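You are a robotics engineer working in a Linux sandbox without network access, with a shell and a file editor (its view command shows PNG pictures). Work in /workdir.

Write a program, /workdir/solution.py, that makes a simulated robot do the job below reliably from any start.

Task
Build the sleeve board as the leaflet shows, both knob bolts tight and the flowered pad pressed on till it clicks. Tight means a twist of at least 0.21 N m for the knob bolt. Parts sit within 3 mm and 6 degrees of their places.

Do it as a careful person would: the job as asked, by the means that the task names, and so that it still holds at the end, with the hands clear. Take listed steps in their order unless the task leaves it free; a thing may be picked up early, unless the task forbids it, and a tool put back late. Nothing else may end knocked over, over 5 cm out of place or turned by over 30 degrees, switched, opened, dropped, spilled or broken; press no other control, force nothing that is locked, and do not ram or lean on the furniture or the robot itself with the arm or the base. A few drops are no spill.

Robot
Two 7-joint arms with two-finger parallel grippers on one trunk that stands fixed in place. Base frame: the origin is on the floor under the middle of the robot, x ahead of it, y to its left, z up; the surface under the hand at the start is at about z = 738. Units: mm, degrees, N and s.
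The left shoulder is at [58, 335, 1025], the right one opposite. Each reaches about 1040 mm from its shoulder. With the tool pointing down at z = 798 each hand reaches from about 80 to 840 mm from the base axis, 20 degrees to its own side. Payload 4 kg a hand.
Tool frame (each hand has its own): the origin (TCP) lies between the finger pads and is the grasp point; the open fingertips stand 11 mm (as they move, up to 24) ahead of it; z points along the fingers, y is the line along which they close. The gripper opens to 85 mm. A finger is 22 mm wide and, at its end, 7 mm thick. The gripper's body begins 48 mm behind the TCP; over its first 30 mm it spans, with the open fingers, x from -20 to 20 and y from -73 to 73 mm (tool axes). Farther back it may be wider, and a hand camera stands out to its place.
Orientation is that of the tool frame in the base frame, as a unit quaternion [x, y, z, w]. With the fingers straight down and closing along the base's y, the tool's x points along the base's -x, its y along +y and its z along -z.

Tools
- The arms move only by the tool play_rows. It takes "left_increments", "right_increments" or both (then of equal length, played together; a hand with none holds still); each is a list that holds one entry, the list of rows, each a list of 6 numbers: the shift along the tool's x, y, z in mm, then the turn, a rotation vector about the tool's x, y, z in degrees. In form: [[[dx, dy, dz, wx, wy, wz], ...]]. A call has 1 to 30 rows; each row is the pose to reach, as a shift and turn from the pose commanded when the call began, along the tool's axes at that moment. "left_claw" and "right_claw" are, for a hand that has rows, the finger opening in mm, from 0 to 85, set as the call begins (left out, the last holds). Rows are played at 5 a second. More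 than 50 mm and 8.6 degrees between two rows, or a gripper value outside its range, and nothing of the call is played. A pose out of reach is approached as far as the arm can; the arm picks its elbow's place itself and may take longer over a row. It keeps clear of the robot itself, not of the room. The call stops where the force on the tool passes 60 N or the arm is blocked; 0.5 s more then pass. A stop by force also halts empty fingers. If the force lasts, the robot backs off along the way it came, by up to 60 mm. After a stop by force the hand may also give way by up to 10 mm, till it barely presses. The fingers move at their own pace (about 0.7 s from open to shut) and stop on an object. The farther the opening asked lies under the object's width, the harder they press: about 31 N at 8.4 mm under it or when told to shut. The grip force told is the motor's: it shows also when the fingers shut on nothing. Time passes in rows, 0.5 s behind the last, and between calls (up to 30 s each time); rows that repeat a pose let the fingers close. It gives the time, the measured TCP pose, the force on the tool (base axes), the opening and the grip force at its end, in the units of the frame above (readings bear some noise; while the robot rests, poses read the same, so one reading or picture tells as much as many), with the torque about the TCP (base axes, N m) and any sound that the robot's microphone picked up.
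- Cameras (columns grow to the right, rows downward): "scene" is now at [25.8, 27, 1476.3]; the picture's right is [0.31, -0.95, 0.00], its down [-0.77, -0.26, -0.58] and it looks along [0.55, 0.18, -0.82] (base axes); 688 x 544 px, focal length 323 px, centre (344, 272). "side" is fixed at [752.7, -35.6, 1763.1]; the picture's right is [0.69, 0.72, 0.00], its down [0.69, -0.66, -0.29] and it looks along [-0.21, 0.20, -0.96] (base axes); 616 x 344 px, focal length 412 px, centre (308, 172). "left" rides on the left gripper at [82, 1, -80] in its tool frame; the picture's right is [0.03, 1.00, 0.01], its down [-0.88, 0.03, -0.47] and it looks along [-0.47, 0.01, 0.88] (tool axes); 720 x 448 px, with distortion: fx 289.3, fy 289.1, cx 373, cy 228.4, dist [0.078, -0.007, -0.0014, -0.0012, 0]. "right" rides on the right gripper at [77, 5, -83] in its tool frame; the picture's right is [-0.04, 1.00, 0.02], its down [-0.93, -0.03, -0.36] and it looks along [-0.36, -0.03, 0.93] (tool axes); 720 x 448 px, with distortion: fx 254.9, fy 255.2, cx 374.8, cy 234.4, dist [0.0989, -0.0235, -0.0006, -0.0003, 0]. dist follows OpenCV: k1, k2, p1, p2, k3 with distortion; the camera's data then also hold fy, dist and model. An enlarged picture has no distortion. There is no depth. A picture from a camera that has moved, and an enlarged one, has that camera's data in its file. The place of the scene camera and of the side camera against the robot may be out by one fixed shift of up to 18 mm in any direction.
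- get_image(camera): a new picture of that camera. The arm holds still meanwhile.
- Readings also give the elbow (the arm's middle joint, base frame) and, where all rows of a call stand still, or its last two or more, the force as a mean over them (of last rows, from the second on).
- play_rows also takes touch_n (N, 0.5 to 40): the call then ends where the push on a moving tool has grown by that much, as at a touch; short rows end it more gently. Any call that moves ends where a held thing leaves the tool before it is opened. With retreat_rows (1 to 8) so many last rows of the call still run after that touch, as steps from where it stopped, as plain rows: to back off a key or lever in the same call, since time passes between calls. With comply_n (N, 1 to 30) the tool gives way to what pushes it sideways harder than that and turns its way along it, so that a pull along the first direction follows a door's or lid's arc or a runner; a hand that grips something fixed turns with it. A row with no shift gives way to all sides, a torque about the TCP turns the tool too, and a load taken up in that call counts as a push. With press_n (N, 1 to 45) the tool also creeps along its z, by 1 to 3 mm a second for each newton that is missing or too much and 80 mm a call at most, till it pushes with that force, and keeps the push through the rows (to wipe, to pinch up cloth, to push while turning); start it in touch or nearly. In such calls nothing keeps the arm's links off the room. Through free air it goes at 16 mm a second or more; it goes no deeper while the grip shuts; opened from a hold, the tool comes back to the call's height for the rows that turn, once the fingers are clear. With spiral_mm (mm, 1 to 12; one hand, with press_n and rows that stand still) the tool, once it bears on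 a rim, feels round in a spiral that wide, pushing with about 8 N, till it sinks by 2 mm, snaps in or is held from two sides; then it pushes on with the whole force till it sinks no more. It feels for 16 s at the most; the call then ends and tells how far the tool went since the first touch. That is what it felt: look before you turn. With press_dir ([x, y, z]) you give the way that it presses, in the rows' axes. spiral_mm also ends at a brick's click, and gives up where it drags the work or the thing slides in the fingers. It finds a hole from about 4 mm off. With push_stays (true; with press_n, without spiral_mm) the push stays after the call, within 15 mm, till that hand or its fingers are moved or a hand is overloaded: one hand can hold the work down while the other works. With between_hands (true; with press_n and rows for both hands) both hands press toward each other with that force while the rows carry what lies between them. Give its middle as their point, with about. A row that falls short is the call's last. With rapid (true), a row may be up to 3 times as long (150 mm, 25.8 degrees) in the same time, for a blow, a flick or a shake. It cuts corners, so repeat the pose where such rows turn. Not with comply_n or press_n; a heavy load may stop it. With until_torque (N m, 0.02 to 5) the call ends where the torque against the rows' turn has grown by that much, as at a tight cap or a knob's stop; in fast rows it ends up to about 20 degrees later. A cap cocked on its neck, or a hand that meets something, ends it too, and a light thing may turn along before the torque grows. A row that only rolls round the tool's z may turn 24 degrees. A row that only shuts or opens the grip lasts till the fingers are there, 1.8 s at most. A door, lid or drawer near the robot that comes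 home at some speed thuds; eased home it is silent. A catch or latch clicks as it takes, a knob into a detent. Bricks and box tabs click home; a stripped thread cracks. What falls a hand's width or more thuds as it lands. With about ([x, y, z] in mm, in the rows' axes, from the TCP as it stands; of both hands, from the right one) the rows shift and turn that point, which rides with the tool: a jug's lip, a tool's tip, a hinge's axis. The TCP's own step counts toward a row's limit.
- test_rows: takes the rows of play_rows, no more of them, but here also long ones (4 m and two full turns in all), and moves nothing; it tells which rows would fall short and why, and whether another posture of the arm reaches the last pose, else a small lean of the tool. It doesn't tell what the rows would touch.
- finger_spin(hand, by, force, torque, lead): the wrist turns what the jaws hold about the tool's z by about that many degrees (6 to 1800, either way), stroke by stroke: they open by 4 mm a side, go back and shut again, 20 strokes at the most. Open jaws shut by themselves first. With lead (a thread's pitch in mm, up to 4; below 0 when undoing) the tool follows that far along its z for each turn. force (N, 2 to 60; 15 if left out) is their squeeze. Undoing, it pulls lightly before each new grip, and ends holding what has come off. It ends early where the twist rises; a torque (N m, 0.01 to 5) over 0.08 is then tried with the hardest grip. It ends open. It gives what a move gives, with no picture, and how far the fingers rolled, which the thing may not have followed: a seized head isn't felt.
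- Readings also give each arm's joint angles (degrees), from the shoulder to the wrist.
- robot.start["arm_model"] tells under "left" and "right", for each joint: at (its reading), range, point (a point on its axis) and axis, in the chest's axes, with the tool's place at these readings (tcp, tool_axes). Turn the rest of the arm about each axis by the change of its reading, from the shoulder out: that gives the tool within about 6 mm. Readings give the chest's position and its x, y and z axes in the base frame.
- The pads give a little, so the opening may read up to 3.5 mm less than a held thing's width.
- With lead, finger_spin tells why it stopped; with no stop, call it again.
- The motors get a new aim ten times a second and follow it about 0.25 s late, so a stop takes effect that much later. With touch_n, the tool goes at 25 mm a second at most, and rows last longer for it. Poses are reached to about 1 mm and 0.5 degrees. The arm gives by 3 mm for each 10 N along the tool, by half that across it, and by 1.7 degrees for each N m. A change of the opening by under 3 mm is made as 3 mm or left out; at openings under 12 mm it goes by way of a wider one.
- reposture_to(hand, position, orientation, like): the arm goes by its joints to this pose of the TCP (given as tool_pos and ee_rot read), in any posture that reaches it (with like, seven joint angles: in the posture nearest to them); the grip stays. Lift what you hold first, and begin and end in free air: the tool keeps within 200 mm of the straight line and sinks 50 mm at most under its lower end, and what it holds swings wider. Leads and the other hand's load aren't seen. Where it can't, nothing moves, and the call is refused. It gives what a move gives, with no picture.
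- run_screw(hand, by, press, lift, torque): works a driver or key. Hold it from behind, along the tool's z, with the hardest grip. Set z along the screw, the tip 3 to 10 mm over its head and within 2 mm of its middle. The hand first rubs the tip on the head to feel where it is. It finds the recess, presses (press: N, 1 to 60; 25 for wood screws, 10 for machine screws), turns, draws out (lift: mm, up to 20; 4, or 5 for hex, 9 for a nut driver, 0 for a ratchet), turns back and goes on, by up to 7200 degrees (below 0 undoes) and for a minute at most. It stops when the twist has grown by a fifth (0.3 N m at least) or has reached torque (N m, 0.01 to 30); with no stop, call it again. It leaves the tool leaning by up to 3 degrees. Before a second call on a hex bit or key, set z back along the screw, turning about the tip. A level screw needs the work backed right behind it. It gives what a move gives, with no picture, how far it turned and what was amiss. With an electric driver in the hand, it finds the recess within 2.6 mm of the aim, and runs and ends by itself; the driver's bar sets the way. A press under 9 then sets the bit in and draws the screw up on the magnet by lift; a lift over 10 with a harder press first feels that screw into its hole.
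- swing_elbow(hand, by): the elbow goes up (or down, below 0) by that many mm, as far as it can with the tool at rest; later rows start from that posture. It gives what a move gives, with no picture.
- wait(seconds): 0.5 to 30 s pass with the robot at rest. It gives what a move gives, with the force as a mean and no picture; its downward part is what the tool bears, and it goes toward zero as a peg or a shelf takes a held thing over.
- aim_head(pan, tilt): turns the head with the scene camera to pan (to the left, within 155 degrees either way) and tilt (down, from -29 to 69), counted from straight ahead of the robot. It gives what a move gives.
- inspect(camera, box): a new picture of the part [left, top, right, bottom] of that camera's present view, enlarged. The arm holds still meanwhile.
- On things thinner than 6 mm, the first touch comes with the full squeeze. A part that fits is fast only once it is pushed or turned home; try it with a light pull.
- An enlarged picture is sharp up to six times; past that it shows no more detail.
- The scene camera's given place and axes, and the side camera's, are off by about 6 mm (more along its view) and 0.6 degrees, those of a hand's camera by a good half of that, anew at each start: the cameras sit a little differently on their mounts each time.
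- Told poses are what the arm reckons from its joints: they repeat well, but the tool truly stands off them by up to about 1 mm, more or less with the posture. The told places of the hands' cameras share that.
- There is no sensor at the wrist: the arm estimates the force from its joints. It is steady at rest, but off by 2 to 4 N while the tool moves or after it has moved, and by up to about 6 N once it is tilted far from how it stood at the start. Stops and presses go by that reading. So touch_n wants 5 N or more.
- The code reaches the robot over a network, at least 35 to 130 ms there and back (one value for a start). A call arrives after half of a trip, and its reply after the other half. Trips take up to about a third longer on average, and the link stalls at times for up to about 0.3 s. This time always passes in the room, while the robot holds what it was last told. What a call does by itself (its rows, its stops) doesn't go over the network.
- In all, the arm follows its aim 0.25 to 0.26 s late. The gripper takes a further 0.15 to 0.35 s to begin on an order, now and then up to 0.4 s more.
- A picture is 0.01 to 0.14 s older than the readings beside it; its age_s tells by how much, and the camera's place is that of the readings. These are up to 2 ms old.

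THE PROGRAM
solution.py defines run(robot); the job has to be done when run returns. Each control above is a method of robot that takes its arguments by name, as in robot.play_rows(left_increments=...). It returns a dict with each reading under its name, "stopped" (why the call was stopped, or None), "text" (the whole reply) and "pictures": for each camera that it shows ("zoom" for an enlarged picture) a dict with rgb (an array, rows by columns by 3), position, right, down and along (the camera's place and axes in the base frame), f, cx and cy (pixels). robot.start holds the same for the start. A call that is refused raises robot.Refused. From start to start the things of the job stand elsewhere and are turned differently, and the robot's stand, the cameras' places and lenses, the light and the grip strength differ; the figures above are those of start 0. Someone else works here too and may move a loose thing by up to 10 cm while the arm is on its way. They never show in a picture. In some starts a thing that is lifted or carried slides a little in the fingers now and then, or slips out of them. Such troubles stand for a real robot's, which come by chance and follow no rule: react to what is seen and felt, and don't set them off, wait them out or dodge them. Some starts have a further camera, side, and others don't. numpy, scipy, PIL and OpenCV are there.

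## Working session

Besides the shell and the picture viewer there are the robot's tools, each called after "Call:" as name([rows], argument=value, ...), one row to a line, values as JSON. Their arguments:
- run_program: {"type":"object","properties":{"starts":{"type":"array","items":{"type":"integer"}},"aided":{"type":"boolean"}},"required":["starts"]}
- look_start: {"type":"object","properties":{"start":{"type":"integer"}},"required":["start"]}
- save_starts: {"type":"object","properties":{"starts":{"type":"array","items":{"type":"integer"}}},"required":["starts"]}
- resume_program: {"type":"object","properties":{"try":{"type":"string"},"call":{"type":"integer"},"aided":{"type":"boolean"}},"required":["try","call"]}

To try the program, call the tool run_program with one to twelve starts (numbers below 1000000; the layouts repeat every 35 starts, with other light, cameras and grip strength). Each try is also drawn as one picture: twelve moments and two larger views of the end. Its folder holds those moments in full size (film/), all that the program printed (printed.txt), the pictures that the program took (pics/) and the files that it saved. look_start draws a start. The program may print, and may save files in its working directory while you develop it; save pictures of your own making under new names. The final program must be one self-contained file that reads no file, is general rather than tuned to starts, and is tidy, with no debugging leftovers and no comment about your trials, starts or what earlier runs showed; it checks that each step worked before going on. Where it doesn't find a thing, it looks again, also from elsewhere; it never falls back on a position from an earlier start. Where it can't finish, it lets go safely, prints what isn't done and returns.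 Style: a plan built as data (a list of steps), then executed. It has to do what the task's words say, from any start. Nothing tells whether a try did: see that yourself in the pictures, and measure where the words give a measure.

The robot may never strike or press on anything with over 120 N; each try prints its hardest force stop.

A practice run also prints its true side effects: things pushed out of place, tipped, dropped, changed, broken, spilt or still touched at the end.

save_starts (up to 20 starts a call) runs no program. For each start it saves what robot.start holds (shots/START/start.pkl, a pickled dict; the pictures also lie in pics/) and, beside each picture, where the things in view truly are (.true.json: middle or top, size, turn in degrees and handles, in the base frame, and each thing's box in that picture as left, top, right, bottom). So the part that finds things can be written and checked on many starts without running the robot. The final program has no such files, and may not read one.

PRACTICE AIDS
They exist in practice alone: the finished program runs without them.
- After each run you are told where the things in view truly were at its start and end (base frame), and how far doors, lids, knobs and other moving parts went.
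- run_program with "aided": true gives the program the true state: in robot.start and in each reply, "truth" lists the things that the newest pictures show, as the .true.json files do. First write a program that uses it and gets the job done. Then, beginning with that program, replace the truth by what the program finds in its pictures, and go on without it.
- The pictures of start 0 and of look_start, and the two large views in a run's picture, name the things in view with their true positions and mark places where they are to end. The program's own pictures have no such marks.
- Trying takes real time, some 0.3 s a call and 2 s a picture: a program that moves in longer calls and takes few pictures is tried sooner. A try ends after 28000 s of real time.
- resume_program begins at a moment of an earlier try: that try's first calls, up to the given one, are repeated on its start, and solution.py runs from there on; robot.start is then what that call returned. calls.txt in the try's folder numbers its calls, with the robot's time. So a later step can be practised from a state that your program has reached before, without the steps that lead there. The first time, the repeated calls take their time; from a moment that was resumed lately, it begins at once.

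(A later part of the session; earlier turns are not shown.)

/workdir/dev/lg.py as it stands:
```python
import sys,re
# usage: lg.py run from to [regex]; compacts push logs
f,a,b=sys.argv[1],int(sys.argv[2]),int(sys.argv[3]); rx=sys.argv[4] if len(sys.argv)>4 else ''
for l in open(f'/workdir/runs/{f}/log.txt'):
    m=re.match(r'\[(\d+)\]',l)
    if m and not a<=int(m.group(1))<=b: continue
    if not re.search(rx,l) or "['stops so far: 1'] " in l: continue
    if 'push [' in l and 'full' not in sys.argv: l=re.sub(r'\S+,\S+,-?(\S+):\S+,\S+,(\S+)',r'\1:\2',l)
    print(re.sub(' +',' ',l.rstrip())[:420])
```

Call:
run_program(starts=[245,246,247,248,249,253,254,255,256,257,259,260])

```text
start 245: the program ran to its end; ended at 1550 s after 862 calls; force stops 0; side effects: none; picture: runs/065_start245/film.png
truly, at the start (base frame, mm): base plank middle [566.0, 159.0, 746.0], turned -67.0 degrees; riser block middle [447.0, 490.0, 767.0], turned -141.0 degrees; tapered board middle [600.0, 473.0, 749.0], turned 112.0 degrees; dowel middle [743.0, -50.0, 757.0], turned -92.0 degrees; dowel middle [364.0, 172.0, 757.0], turned -148.0 degrees; dowel middle [617.0, 87.0, 775.0], turned 103.0 degrees; dowel middle [595.0, -228.0, 757.0], turned -29.0 degrees; washer middle [634.0, -88.0, 781.0], turned 88.0 degrees; washer middle [653.0, -154.0, 781.0], turned -77.0 degrees; flowered pad middle [412.0, 210.0, 746.0], turned 108.0 degrees; knob bolt middle [432.0, 11.0, 747.0], turned -177.0 degrees; knob bolt middle [487.0, -98.0, 747.0], turned 92.0 degrees; hardware stand middle [643.0, -121.0, 761.0], turned -74.0 degrees
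truly, at the end (base frame, mm): base plank middle [562.0, 159.0, 746.0], turned -66.0 degrees; riser block middle [529.0, 234.0, 785.0], turned -66.0 degrees; tapered board middle [562.0, 159.0, 826.0], turned -66.0 degrees; dowel middle [552.0, 182.0, 761.0], turned -147.0 degrees; dowel middle [514.0, 268.0, 761.0], turned 104.0 degrees; dowel middle [552.0, 182.0, 808.0], turned 95.0 degrees; washer middle [501.0, 295.0, 832.0], turned 83.0 degrees; washer middle [525.0, 240.0, 832.0], turned -48.0 degrees; flowered pad middle [586.0, 105.0, 839.0], turned -66.0 degrees; knob bolt middle [526.0, 241.0, 797.0], turned 167.0 degrees; knob bolt middle [502.0, 295.0, 797.0], turned -140.0 degrees
press the pad on till it clicks: the fingers met something on their way to the pad
The sleeve board is built.

start 246: the program ran to its end; ended at 1484 s after 832 calls; force stops 0; side effects: none; picture: runs/065_start246/film.png
truly, at the start (base frame, mm): base plank middle [537.0, 208.0, 749.0], turned -94.0 degrees; riser block middle [642.0, 491.0, 769.0], turned 43.0 degrees; tapered board middle [647.0, 184.0, 752.0], turned -94.0 degrees; dowel middle [523.0, 156.0, 777.0], turned 63.0 degrees; dowel middle [688.0, -108.0, 759.0], turned -151.0 degrees; dowel middle [590.0, 32.0, 759.0], turned -94.0 degrees; dowel middle [597.0, -29.0, 759.0], turned -74.0 degrees; washer middle [437.0, -137.0, 782.0], turned 75.0 degrees; washer middle [409.0, -198.0, 782.0], turned -134.0 degrees; flowered pad middle [411.0, 480.0, 749.0], turned -107.0 degrees; knob bolt middle [415.0, -19.0, 750.0], turned 180.0 degrees; knob bolt middle [337.0, 42.0, 749.0], turned 179.0 degrees; hardware stand middle [423.0, -168.0, 763.0], turned -114.0 degrees
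truly, at the end (base frame, mm): base plank middle [537.0, 207.0, 749.0], turned -94.0 degrees; riser block middle [543.0, 287.0, 787.0], turned -94.0 degrees; tapered board middle [537.0, 208.0, 827.0], turned -94.0 degrees; washer middle [544.0, 295.0, 832.0], turned 71.0 degrees; washer middle [548.0, 352.0, 832.0], turned -143.0 degrees; flowered pad middle [533.0, 150.0, 840.0], turned -94.0 degrees; knob bolt middle [544.0, 294.0, 798.0], turned -94.0 degrees; knob bolt middle [548.0, 352.0, 798.0], turned -44.0 degrees
The sleeve board is built.

start 247: the program ran to its end; ended at 1620 s after 856 calls; force stops 0; side effects: none; picture: runs/065_start247/film.png
truly, at the start (base frame, mm): base plank middle [657.0, 232.0, 743.0], turned -90.0 degrees; riser block middle [612.0, 517.0, 763.0], turned -173.0 degrees; tapered board middle [807.0, 284.0, 746.0], turned -84.0 degrees; dowel middle [721.0, -6.0, 753.0], turned -139.0 degrees; dowel middle [547.0, 78.0, 771.0], turned -22.0 degrees; dowel middle [764.0, -244.0, 753.0], turned -154.0 degrees; dowel middle [561.0, -228.0, 753.0], turned -61.0 degrees; washer middle [683.0, -109.0, 776.0], turned 90.0 degrees; washer middle [689.0, -176.0, 776.0], turned 112.0 degrees; flowered pad middle [525.0, 106.0, 743.0], turned -78.0 degrees; knob bolt middle [538.0, -122.0, 744.0], turned 129.0 degrees; knob bolt middle [629.0, -19.0, 744.0], turned 162.0 degrees; hardware stand middle [686.0, -143.0, 757.0], turned -86.0 degrees
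truly, at the end (base frame, mm): base plank middle [657.0, 231.0, 743.0], turned -90.0 degrees; riser block middle [658.0, 311.0, 780.0], turned -90.0 degrees; tapered board middle [657.0, 231.0, 821.0], turned -90.0 degrees; dowel middle [657.0, 255.0, 757.0], turned -145.0 degrees; dowel middle [658.0, 347.0, 757.0], turned -45.0 degrees; dowel middle [658.0, 255.0, 803.0], turned -171.0 degrees; dowel middle [658.0, 346.0, 803.0], turned -52.0 degrees; washer middle [657.0, 376.0, 826.0], turned 82.0 degrees; washer middle [658.0, 318.0, 826.0], turned 112.0 degrees; flowered pad middle [657.0, 173.0, 833.0], turned -91.0 degrees; knob bolt middle [658.0, 376.0, 792.0], turned 87.0 degrees; knob bolt middle [657.0, 318.0, 792.0], turned -103.0 degrees
set the board on the dowels: the fingers missed the board
The sleeve board is built.

start 248: the program ran to its end; ended at 1612 s after 846 calls; force stops 0; side effects: none; picture: runs/065_start248/film.png
truly, at the start (base frame, mm): base plank middle [643.0, 18.0, 759.0], turned -86.0 degrees; riser block middle [710.0, 337.0, 780.0], turned -6.0 degrees; tapered board middle [854.0, 57.0, 762.0], turned 100.0 degrees; dowel middle [599.0, -377.0, 770.0], turned 109.0 degrees; dowel middle [580.0, -92.0, 756.0], turned 98.0 degrees; dowel middle [785.0, -95.0, 770.0], turned -44.0 degrees; dowel middle [581.0, -233.0, 770.0], turned -99.0 degrees; washer middle [691.0, -285.0, 793.0], turned 92.0 degrees; washer middle [691.0, -354.0, 793.0], turned 87.0 degrees; flowered pad middle [522.0, 364.0, 759.0], turned -107.0 degrees; knob bolt middle [534.0, -175.0, 760.0], turned -81.0 degrees; knob bolt middle [751.0, -195.0, 760.0], turned -121.0 degrees; hardware stand middle [691.0, -320.0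, 774.0], turned -89.0 degrees
truly, at the end (base frame, mm): base plank middle [642.0, 20.0, 759.0], turned -86.0 degrees; riser block middle [637.0, 102.0, 798.0], turned -86.0 degrees; tapered board middle [643.0, 20.0, 839.0], turned -85.0 degrees; dowel middle [634.0, 139.0, 774.0], turned -7.0 degrees; dowel middle [641.0, 45.0, 774.0], turned -82.0 degrees; washer middle [636.0, 109.0, 845.0], turned 78.0 degrees; washer middle [632.0, 168.0, 845.0], turned -115.0 degrees; flowered pad middle [648.0, -39.0, 852.0], turned -85.0 degrees; knob bolt middle [632.0, 169.0, 809.0], turned -114.0 degrees; knob bolt middle [636.0, 109.0, 809.0], turned 94.0 degrees
The sleeve board is built.

start 249: the program ran to its end; ended at 1549 s after 850 calls; force stops 0; side effects: none; picture: runs/065_start249/film.png
truly, at the start (base frame, mm): base plank middle [543.0, 140.0, 750.0], turned -101.0 degrees; riser block middle [637.0, 470.0, 771.0], turned 167.0 degrees; tapered board middle [693.0, 156.0, 753.0], turned -90.0 degrees; dowel middle [476.0, -297.0, 761.0], turned 157.0 degrees; dowel middle [412.0, -120.0, 761.0], turned -164.0 degrees; dowel middle [702.0, -85.0, 761.0], turned 65.0 degrees; dowel middle [391.0, 25.0, 761.0], turned 16.0 degrees; washer middle [540.0, -126.0, 784.0], turned -105.0 degrees; washer middle [529.0, -194.0, 784.0], turned 67.0 degrees; flowered pad middle [470.0, 283.0, 750.0], turned 79.0 degrees; knob bolt middle [749.0, -153.0, 751.0], turned 4.0 degrees; knob bolt middle [609.0, -108.0, 777.0], turned -9.0 degrees; hardware stand middle [535.0, -160.0, 765.0], turned -99.0 degrees
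truly, at the end (base frame, mm): base plank middle [542.0, 140.0, 750.0], turned -101.0 degrees; riser block middle [557.0, 221.0, 788.0], turned -100.0 degrees; tapered board middle [542.0, 140.0, 830.0], turned -100.0 degrees; dowel middle [547.0, 164.0, 765.0], turned -167.0 degrees; dowel middle [547.0, 164.0, 811.0], turned 82.0 degrees; dowel middle [564.0, 257.0, 765.0], turned 9.0 degrees; washer middle [568.0, 286.0, 835.0], turned -99.0 degrees; washer middle [558.0, 228.0, 835.0], turned 69.0 degrees; flowered pad middle [532.0, 82.0, 843.0], turned -100.0 degrees; knob bolt middle [569.0, 286.0, 800.0], turned -153.0 degrees; knob bolt middle [558.0, 228.0, 800.0], turned -172.0 degrees
set the riser on the dowels: the riser slipped out of the fingers
press the pad on till it clicks: the pad slipped out of the fingers
The sleeve board is built.

start 253: the program ran to its end; ended at 1451 s after 847 calls; force stops 0; side effects: none; picture: runs/065_start253/film.png
truly, at the start (base frame, mm): base plank middle [552.0, -22.0, 752.0], turned -104.0 degrees; riser block middle [667.0, 341.0, 772.0], turned -72.0 degrees; tapered board middle [678.0, -45.0, 755.0], turned -117.0 degrees; dowel middle [696.0, -198.0, 763.0], turned 142.0 degrees; dowel middle [544.0, -474.0, 763.0], turned -169.0 degrees; dowel middle [370.0, -275.0, 763.0], turned 92.0 degrees; dowel middle [471.0, -22.0, 763.0], turned 3.0 degrees; washer middle [464.0, -299.0, 785.0], turned -111.0 degrees; washer middle [448.0, -365.0, 785.0], turned 49.0 degrees; flowered pad middle [435.0, 129.0, 752.0], turned -89.0 degrees; knob bolt middle [593.0, -431.0, 753.0], turned 110.0 degrees; knob bolt middle [387.0, -91.0, 753.0], turned 154.0 degrees; hardware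 stand middle [456.0, -332.0, 767.0], turned -103.0 degrees; leaflet middle [864.0, -177.0, 875.0], turned -115.0 degrees
truly, at the end (base frame, mm): base plank middle [553.0, -20.0, 752.0], turned -104.0 degrees; riser block middle [573.0, 58.0, 790.0], turned -105.0 degrees; tapered board middle [553.0, -19.0, 830.0], turned -104.0 degrees; dowel middle [559.0, 4.0, 767.0], turned 148.0 degrees; dowel middle [581.0, 92.0, 767.0], turned 3.0 degrees; washer middle [589.0, 120.0, 835.0], turned -111.0 degrees; flowered pad middle [539.0, -75.0, 843.0], turned -105.0 degrees; knob bolt middle [588.0, 120.0, 801.0], turned -121.0 degrees; knob bolt middle [574.0, 64.0, 801.0], turned -10.0 degrees; hardware stand middle [457.0, -332.0, 767.0], turned -103.0 degrees
The sleeve board is built.

start 254: the program ran to its end; ended at 1502 s after 833 calls; force stops 0; side effects: none; picture: runs/065_start254/film.png
truly, at the start (base frame, mm): base plank middle [513.0, 69.0, 745.0], turned -105.0 degrees; riser block middle [453.0, 337.0, 766.0], turned 175.0 degrees; tapered board middle [660.0, 182.0, 748.0], turned -88.0 degrees; dowel middle [590.0, -339.0, 756.0], turned -135.0 degrees; dowel middle [539.0, -15.0, 774.0], turned -31.0 degrees; dowel middle [397.0, 90.0, 774.0], turned 25.0 degrees; dowel middle [385.0, -98.0, 756.0], turned 97.0 degrees; washer middle [480.0, -186.0, 779.0], turned 100.0 degrees; washer middle [470.0, -253.0, 779.0], turned 64.0 degrees; flowered pad middle [402.0, 146.0, 745.0], turned -85.0 degrees; knob bolt middle [608.0, -179.0, 746.0], turned 53.0 degrees; knob bolt middle [405.0, -376.0, 746.0], turned 29.0 degrees; hardware stand middle [475.0, -219.0, 760.0], turned -99.0 degrees; leaflet middle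 [864.0, 116.0, 862.0], turned -105.0 degrees
truly, at the end (base frame, mm): base plank middle [515.0, 69.0, 745.0], turned -105.0 degrees; riser block middle [537.0, 148.0, 783.0], turned -105.0 degrees; tapered board middle [516.0, 70.0, 825.0], turned -105.0 degrees; dowel middle [523.0, 94.0, 806.0], turned -91.0 degrees; dowel middle [546.0, 183.0, 760.0], turned -33.0 degrees; dowel middle [522.0, 93.0, 760.0], turned 30.0 degrees; dowel middle [547.0, 183.0, 806.0], turned 121.0 degrees; washer middle [555.0, 211.0, 830.0], turned 102.0 degrees; washer middle [539.0, 155.0, 830.0], turned 60.0 degrees; flowered pad middle [501.0, 13.0, 837.0], turned -105.0 degrees; knob bolt middle [539.0, 154.0, 795.0], turned 122.0 degrees; knob bolt middle [554.0, 211.0, 795.0], turned 111.0 degrees
The sleeve board is built.

start 255: the program ran to its end; ended at 1640 s after 892 calls; force stops 0; side effects: none; picture: runs/065_start255/film.png
truly, at the start (base frame, mm): base plank middle [578.0, 43.0, 758.0], turned -103.0 degrees; riser block middle [699.0, 454.0, 778.0], turned 123.0 degrees; tapered board middle [467.0, 260.0, 761.0], turned 88.0 degrees; dowel middle [531.0, 15.0, 785.0], turned 81.0 degrees; dowel middle [389.0, -264.0, 768.0], turned -74.0 degrees; dowel middle [342.0, -199.0, 768.0], turned 85.0 degrees; dowel middle [623.0, -202.0, 768.0], turned 64.0 degrees; washer middle [497.0, -182.0, 790.0], turned 64.0 degrees; washer middle [485.0, -247.0, 790.0], turned 80.0 degrees; flowered pad middle [706.0, -5.0, 758.0], turned 59.0 degrees; knob bolt middle [614.0, -377.0, 759.0], turned -176.0 degrees; knob bolt middle [457.0, -66.0, 759.0], turned -60.0 degrees; hardware stand middle [491.0, -214.0, 772.0], turned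 -101.0 degrees
truly, at the end (base frame, mm): base plank middle [577.0, 44.0, 758.0], turned -102.0 degrees; riser block middle [592.0, 120.0, 794.0], turned -102.0 degrees; tapered board middle [576.0, 44.0, 834.0], turned -102.0 degrees; dowel middle [600.0, 153.0, 772.0], turned 83.0 degrees; dowel middle [600.0, 153.0, 816.0], turned -88.0 degrees; dowel middle [581.0, 66.0, 772.0], turned 86.0 degrees; dowel middle [581.0, 67.0, 816.0], turned 79.0 degrees; washer middle [606.0, 180.0, 839.0], turned 64.0 degrees; washer middle [594.0, 126.0, 839.0], turned 81.0 degrees; flowered pad middle [565.0, -11.0, 846.0], turned -102.0 degrees; knob bolt middle [594.0, 126.0, 805.0], turned -42.0 degrees; knob bolt middle [606.0, 181.0, 805.0], turned 110.0 degrees
set the riser on the dowels: the riser slipped out of the fingers
put the second knob bolt in: the bolt slipped out of the fingers
The sleeve board is built.

start 256: the program ran to its end; ended at 1625 s after 903 calls; force stops 0; side effects: none; picture: runs/065_start256/film.png
truly, at the start (base frame, mm): base plank middle [581.0, 62.0, 754.0], turned -101.0 degrees; riser block middle [704.0, 415.0, 774.0], turned -108.0 degrees; tapered board middle [682.0, -54.0, 757.0], turned -97.0 degrees; dowel middle [483.0, -147.0, 765.0], turned 69.0 degrees; dowel middle [539.0, -401.0, 765.0], turned -165.0 degrees; dowel middle [644.0, -355.0, 765.0], turned -41.0 degrees; dowel middle [505.0, -99.0, 782.0], turned -87.0 degrees; washer middle [543.0, -270.0, 787.0], turned 84.0 degrees; washer middle [535.0, -336.0, 787.0], turned -111.0 degrees; flowered pad middle [483.0, 172.0, 754.0], turned 84.0 degrees; knob bolt middle [408.0, -228.0, 755.0], turned -85.0 degrees; knob bolt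 middle [419.0, -325.0, 755.0], turned 40.0 degrees; hardware stand middle [539.0, -303.0, 769.0], turned -97.0 degrees
truly, at the end (base frame, mm): base plank middle [580.0, 63.0, 754.0], turned -100.0 degrees; riser block middle [593.0, 141.0, 791.0], turned -101.0 degrees; tapered board middle [579.0, 63.0, 832.0], turned -101.0 degrees; dowel middle [583.0, 87.0, 768.0], turned 71.0 degrees; dowel middle [600.0, 176.0, 814.0], turned -28.0 degrees; dowel middle [583.0, 86.0, 814.0], turned -25.0 degrees; dowel middle [600.0, 176.0, 768.0], turned -85.0 degrees; washer middle [605.0, 205.0, 837.0], turned 83.0 degrees; washer middle [595.0, 148.0, 837.0], turned 35.0 degrees; flowered pad middle [568.0, 7.0, 844.0], turned -101.0 degrees; knob bolt middle [594.0, 148.0, 803.0], turned 92.0 degrees; knob bolt middle [604.0, 205.0, 803.0], turned 77.0 degrees
set the riser on the dowels: the riser is not where it was seen
The sleeve board is built.

start 257: the program ran to its end; ended at 1306 s after 775 calls; force stops 0; side effects: none; picture: runs/065_start257/film.png
truly, at the start (base frame, mm): base plank middle [541.0, 19.0, 749.0], turned -102.0 degrees; riser block middle [471.0, 420.0, 769.0], turned -107.0 degrees; tapered board middle [698.0, 103.0, 752.0], turned -113.0 degrees; dowel middle [476.0, 0.0, 760.0], turned -145.0 degrees; dowel middle [505.0, -11.0, 777.0], turned -140.0 degrees; dowel middle [571.0, -148.0, 760.0], turned 107.0 degrees; dowel middle [520.0, -122.0, 777.0], turned 51.0 degrees; washer middle [421.0, -327.0, 782.0], turned 93.0 degrees; washer middle [425.0, -392.0, 782.0], turned 76.0 degrees; flowered pad middle [401.0, 103.0, 749.0], turned -106.0 degrees; knob bolt middle [581.0, -221.0, 750.0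], turned -124.0 degrees; knob bolt middle [574.0, -328.0, 750.0], turned -67.0 degrees; hardware stand middle [423.0, -360.0, 763.0], turned -87.0 degrees
truly, at the end (base frame, mm): base plank middle [541.0, 19.0, 749.0], turned -102.0 degrees; riser block middle [557.0, 95.0, 786.0], turned -101.0 degrees; tapered board middle [541.0, 19.0, 825.0], turned -102.0 degrees; dowel middle [546.0, 42.0, 808.0], turned -146.0 degrees; dowel middle [545.0, 42.0, 763.0], turned -147.0 degrees; dowel middle [564.0, 129.0, 808.0], turned 98.0 degrees; dowel middle [564.0, 129.0, 763.0], turned 57.0 degrees; washer middle [559.0, 102.0, 830.0], turned 109.0 degrees; washer middle [570.0, 157.0, 830.0], turned -154.0 degrees; flowered pad middle [529.0, -36.0, 838.0], turned -102.0 degrees; knob bolt middle [558.0, 102.0, 797.0], turned -71.0 degrees; knob bolt middle [570.0, 157.0, 797.0], turned -112.0 degrees; hardware stand middle [423.0, -360.0, 763.0], turned -87.0 degrees
The sleeve board is built.

start 259: the program ran to its end; ended at 1538 s after 844 calls; force stops 0; side effects: none; picture: runs/065_start259/film.png
truly, at the start (base frame, mm): base plank middle [476.0, 15.0, 740.0], turned -100.0 degrees; riser block middle [468.0, 338.0, 760.0], turned 153.0 degrees; tapered board middle [612.0, 19.0, 743.0], turned -92.0 degrees; dowel middle [517.0, -99.0, 750.0], turned -88.0 degrees; dowel middle [311.0, 10.0, 750.0], turned 62.0 degrees; dowel middle [534.0, -290.0, 750.0], turned 36.0 degrees; dowel middle [542.0, -258.0, 750.0], turned 88.0 degrees; washer middle [431.0, -226.0, 772.0], turned -106.0 degrees; washer middle [420.0, -290.0, 772.0], turned -95.0 degrees; flowered pad middle [376.0, 1.0, 740.0], turned -96.0 degrees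; knob bolt middle [410.0, -484.0, 741.0], turned -79.0 degrees; knob bolt middle [313.0, -160.0, 741.0], turned -11.0 degrees; hardware stand middle [426.0, -258.0, 754.0], turned -100.0 degrees; leaflet middle [842.0, 6.0, 854.0], turned -87.0 degrees
truly, at the end (base frame, mm): base plank middle [477.0, 17.0, 740.0], turned -99.0 degrees; riser block middle [490.0, 93.0, 776.0], turned -99.0 degrees; tapered board middle [477.0, 17.0, 815.0], turned -100.0 degrees; dowel middle [481.0, 40.0, 798.0], turned -87.0 degrees; dowel middle [495.0, 127.0, 754.0], turned 68.0 degrees; dowel middle [481.0, 40.0, 754.0], turned 87.0 degrees; washer middle [500.0, 154.0, 820.0], turned -106.0 degrees; washer middle [491.0, 99.0, 820.0], turned -93.0 degrees; flowered pad middle [468.0, -38.0, 827.0], turned -100.0 degrees; knob bolt middle [500.0, 154.0, 787.0], turned -175.0 degrees; knob bolt middle [491.0, 99.0, 787.0], turned -167.0 degrees
The sleeve board is built.

start 260: the program ran to its end; ended at 1482 s after 845 calls; force stops 0; side effects: none; picture: runs/065_start260/film.png
truly, at the start (base frame, mm): base plank middle [500.0, -12.0, 757.0], turned -102.0 degrees; riser block middle [373.0, 34.0, 777.0], turned -115.0 degrees; tapered board middle [674.0, 52.0, 760.0], turned 76.0 degrees; dowel middle [405.0, -205.0, 767.0], turned -96.0 degrees; dowel middle [415.0, 297.0, 784.0], turned 162.0 degrees; dowel middle [404.0, 391.0, 784.0], turned 159.0 degrees; dowel middle [401.0, -114.0, 767.0], turned -8.0 degrees; washer middle [484.0, -262.0, 790.0], turned -124.0 degrees; washer middle [465.0, -326.0, 790.0], turned 78.0 degrees; flowered pad middle [394.0, 280.0, 757.0], turned 80.0 degrees; knob bolt middle [628.0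, -344.0, 758.0], turned -106.0 degrees; knob bolt middle [358.0, -308.0, 758.0], turned -158.0 degrees; hardware stand middle [475.0, -294.0, 771.0], turned -106.0 degrees; leaflet middle [877.0, -80.0, 885.0], turned -95.0 degrees
truly, at the end (base frame, mm): base plank middle [497.0, -9.0, 757.0], turned -100.0 degrees; riser block middle [512.0, 69.0, 794.0], turned -100.0 degrees; tapered board middle [497.0, -9.0, 834.0], turned -100.0 degrees; dowel middle [502.0, 15.0, 816.0], turned -95.0 degrees; dowel middle [502.0, 14.0, 771.0], turned 168.0 degrees; dowel middle [518.0, 103.0, 772.0], turned 150.0 degrees; dowel middle [518.0, 104.0, 816.0], turned -11.0 degrees; washer middle [512.0, 74.0, 839.0], turned -119.0 degrees; washer middle [522.0, 132.0, 839.0], turned 120.0 degrees; flowered pad middle [487.0, -65.0, 846.0], turned -101.0 degrees; knob bolt middle [522.0, 131.0, 805.0], turned 159.0 degrees; knob bolt middle [512.0, 75.0, 805.0], turned -44.0 degrees
The sleeve board is built.
```

```bash
cd /workdir; for r in 245 247; do n=$(grep -m1 TROUBLE runs/065_start$r/log.txt | grep -o '^\[[0-9]*' | tr -d '['); python3 dev/lg.py 065_start$r $((n-8)) $((n+32)) | grep -v " rod " | cut -c1-200; echo; done; grep "measure_seated washer" runs/065_start253/log.txt; ls runs/065_start253/film runs/065_start253/*bolt.jpg | tail -25 | tr '\n' ' '
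```

```text
[734] locate pad[412.2 210.2 746.9] y108.0 t0.1 m0.88 1.00 0.94 0.71
[734] locate pad[412.2 210.2 746.9] y108.0 t0.1 m0.88 1.00 0.94 0.71
[736] ! play_rows ["stopped in row 7 (left hand): the force on the tool changed by as much as was asked; the commanded pose now lies on the row's line, as far along as the tool got"]
[737] ! play_rows ["stopped in row 2 (left hand): the force on the tool changed by as much as was asked; the commanded pose now lies on the row's line, as far along as the tool got"]
[738] ! play_rows ["stopped in row 2 (left hand): the force on the tool changed by as much as was asked; the commanded pose now lies on the row's line, as far along as the tool got"]
[738] TROUBLE the fingers met something on their way to the pad | snap_on bring fetch pick 72.0 58.4
[738] RECOVER
[761] stock stand[ 644.5 -120.5 758.3] y-73.7 t0.2 pad[376.7 172. 746.8] y107.2 t0.1 | lacking [] 0
[761] STEP 13 press the pad on till it clicks cpu 158
[765] locate pad[376.4 172.2 746.9] y107.2 t0.1 m0.93 1.00 0.92 0.87
[765] locate pad[376.4 172.2 746.9] y107.2 t0.1 m0.93 1.00 0.92 0.87

[371] ! play_rows ['stopped in row 1 (left hand): the held thing left the tool; the commanded pose is now the measured one']
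[371] TROUBLE the fingers missed the board | press_in bring fetch lay_aside pick 0.0 26.0
[371] RECOVER
[394] stock board[848.7 239.3 745.7] y-86.2 t0.1 stand[ 686.2 -143.5 754.3] y-85.6 t0.2 pad[524.7 105.4 743.1] y-78.3 t0.1 washer[ 683.9 -109.8 776. ] y-0.0 t0.0 washer[ 689.8 -176.9 776. ] y-0.0 t0.0
[400] measure_seated dowel[657.3 346.6 803. ] y-90.2 t0.6 m0.97 1.00 0.93 1.00
[400] seated True [-0.22 0.22 -0.29]
[403] measure_seated dowel[657.9 254.1 802.9] y-90.0 t0.4 m1.00 1.00 1.00 1.00
[403] seated True [ 0.58 0.34 -0.35]
[403] STEP 7 set the board on the dowels cpu 106

[487]   measure_seated washer[587.8 118.3 836.5] y8.0 t0.1  m0.90 0.79 0.95 0.91
[520]   measure_seated washer[574.9  61.1 836.6] y-10.0 t0.1  m0.89 0.74 0.95 0.89
runs/065_start253/f0619_bolt.jpg runs/065_start253/f0623_bolt.jpg runs/065_start253/f0671_bolt.jpg runs/065_start253/f0682_bolt.jpg runs/065_start253/f0692_bolt.jpg runs/065_start253/f0700_bolt.jpg runs/065_start253/f0712_bolt.jpg runs/065_start253/f0715_bolt.jpg runs/065_start253/f0723_bolt.jpg runs/065_start253/f0734_bolt.jpg runs/065_start253/f0748_bolt.jpg  runs/065_start253/film: 00_0s.png 01_44s.png 02_87s.png 03_153s.png 04_218s.png 05_305s.png 06_428s.png 07_590s.png 08_815s.png 09_1051s.png 10_1258s.png 11_1451s.png 
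```

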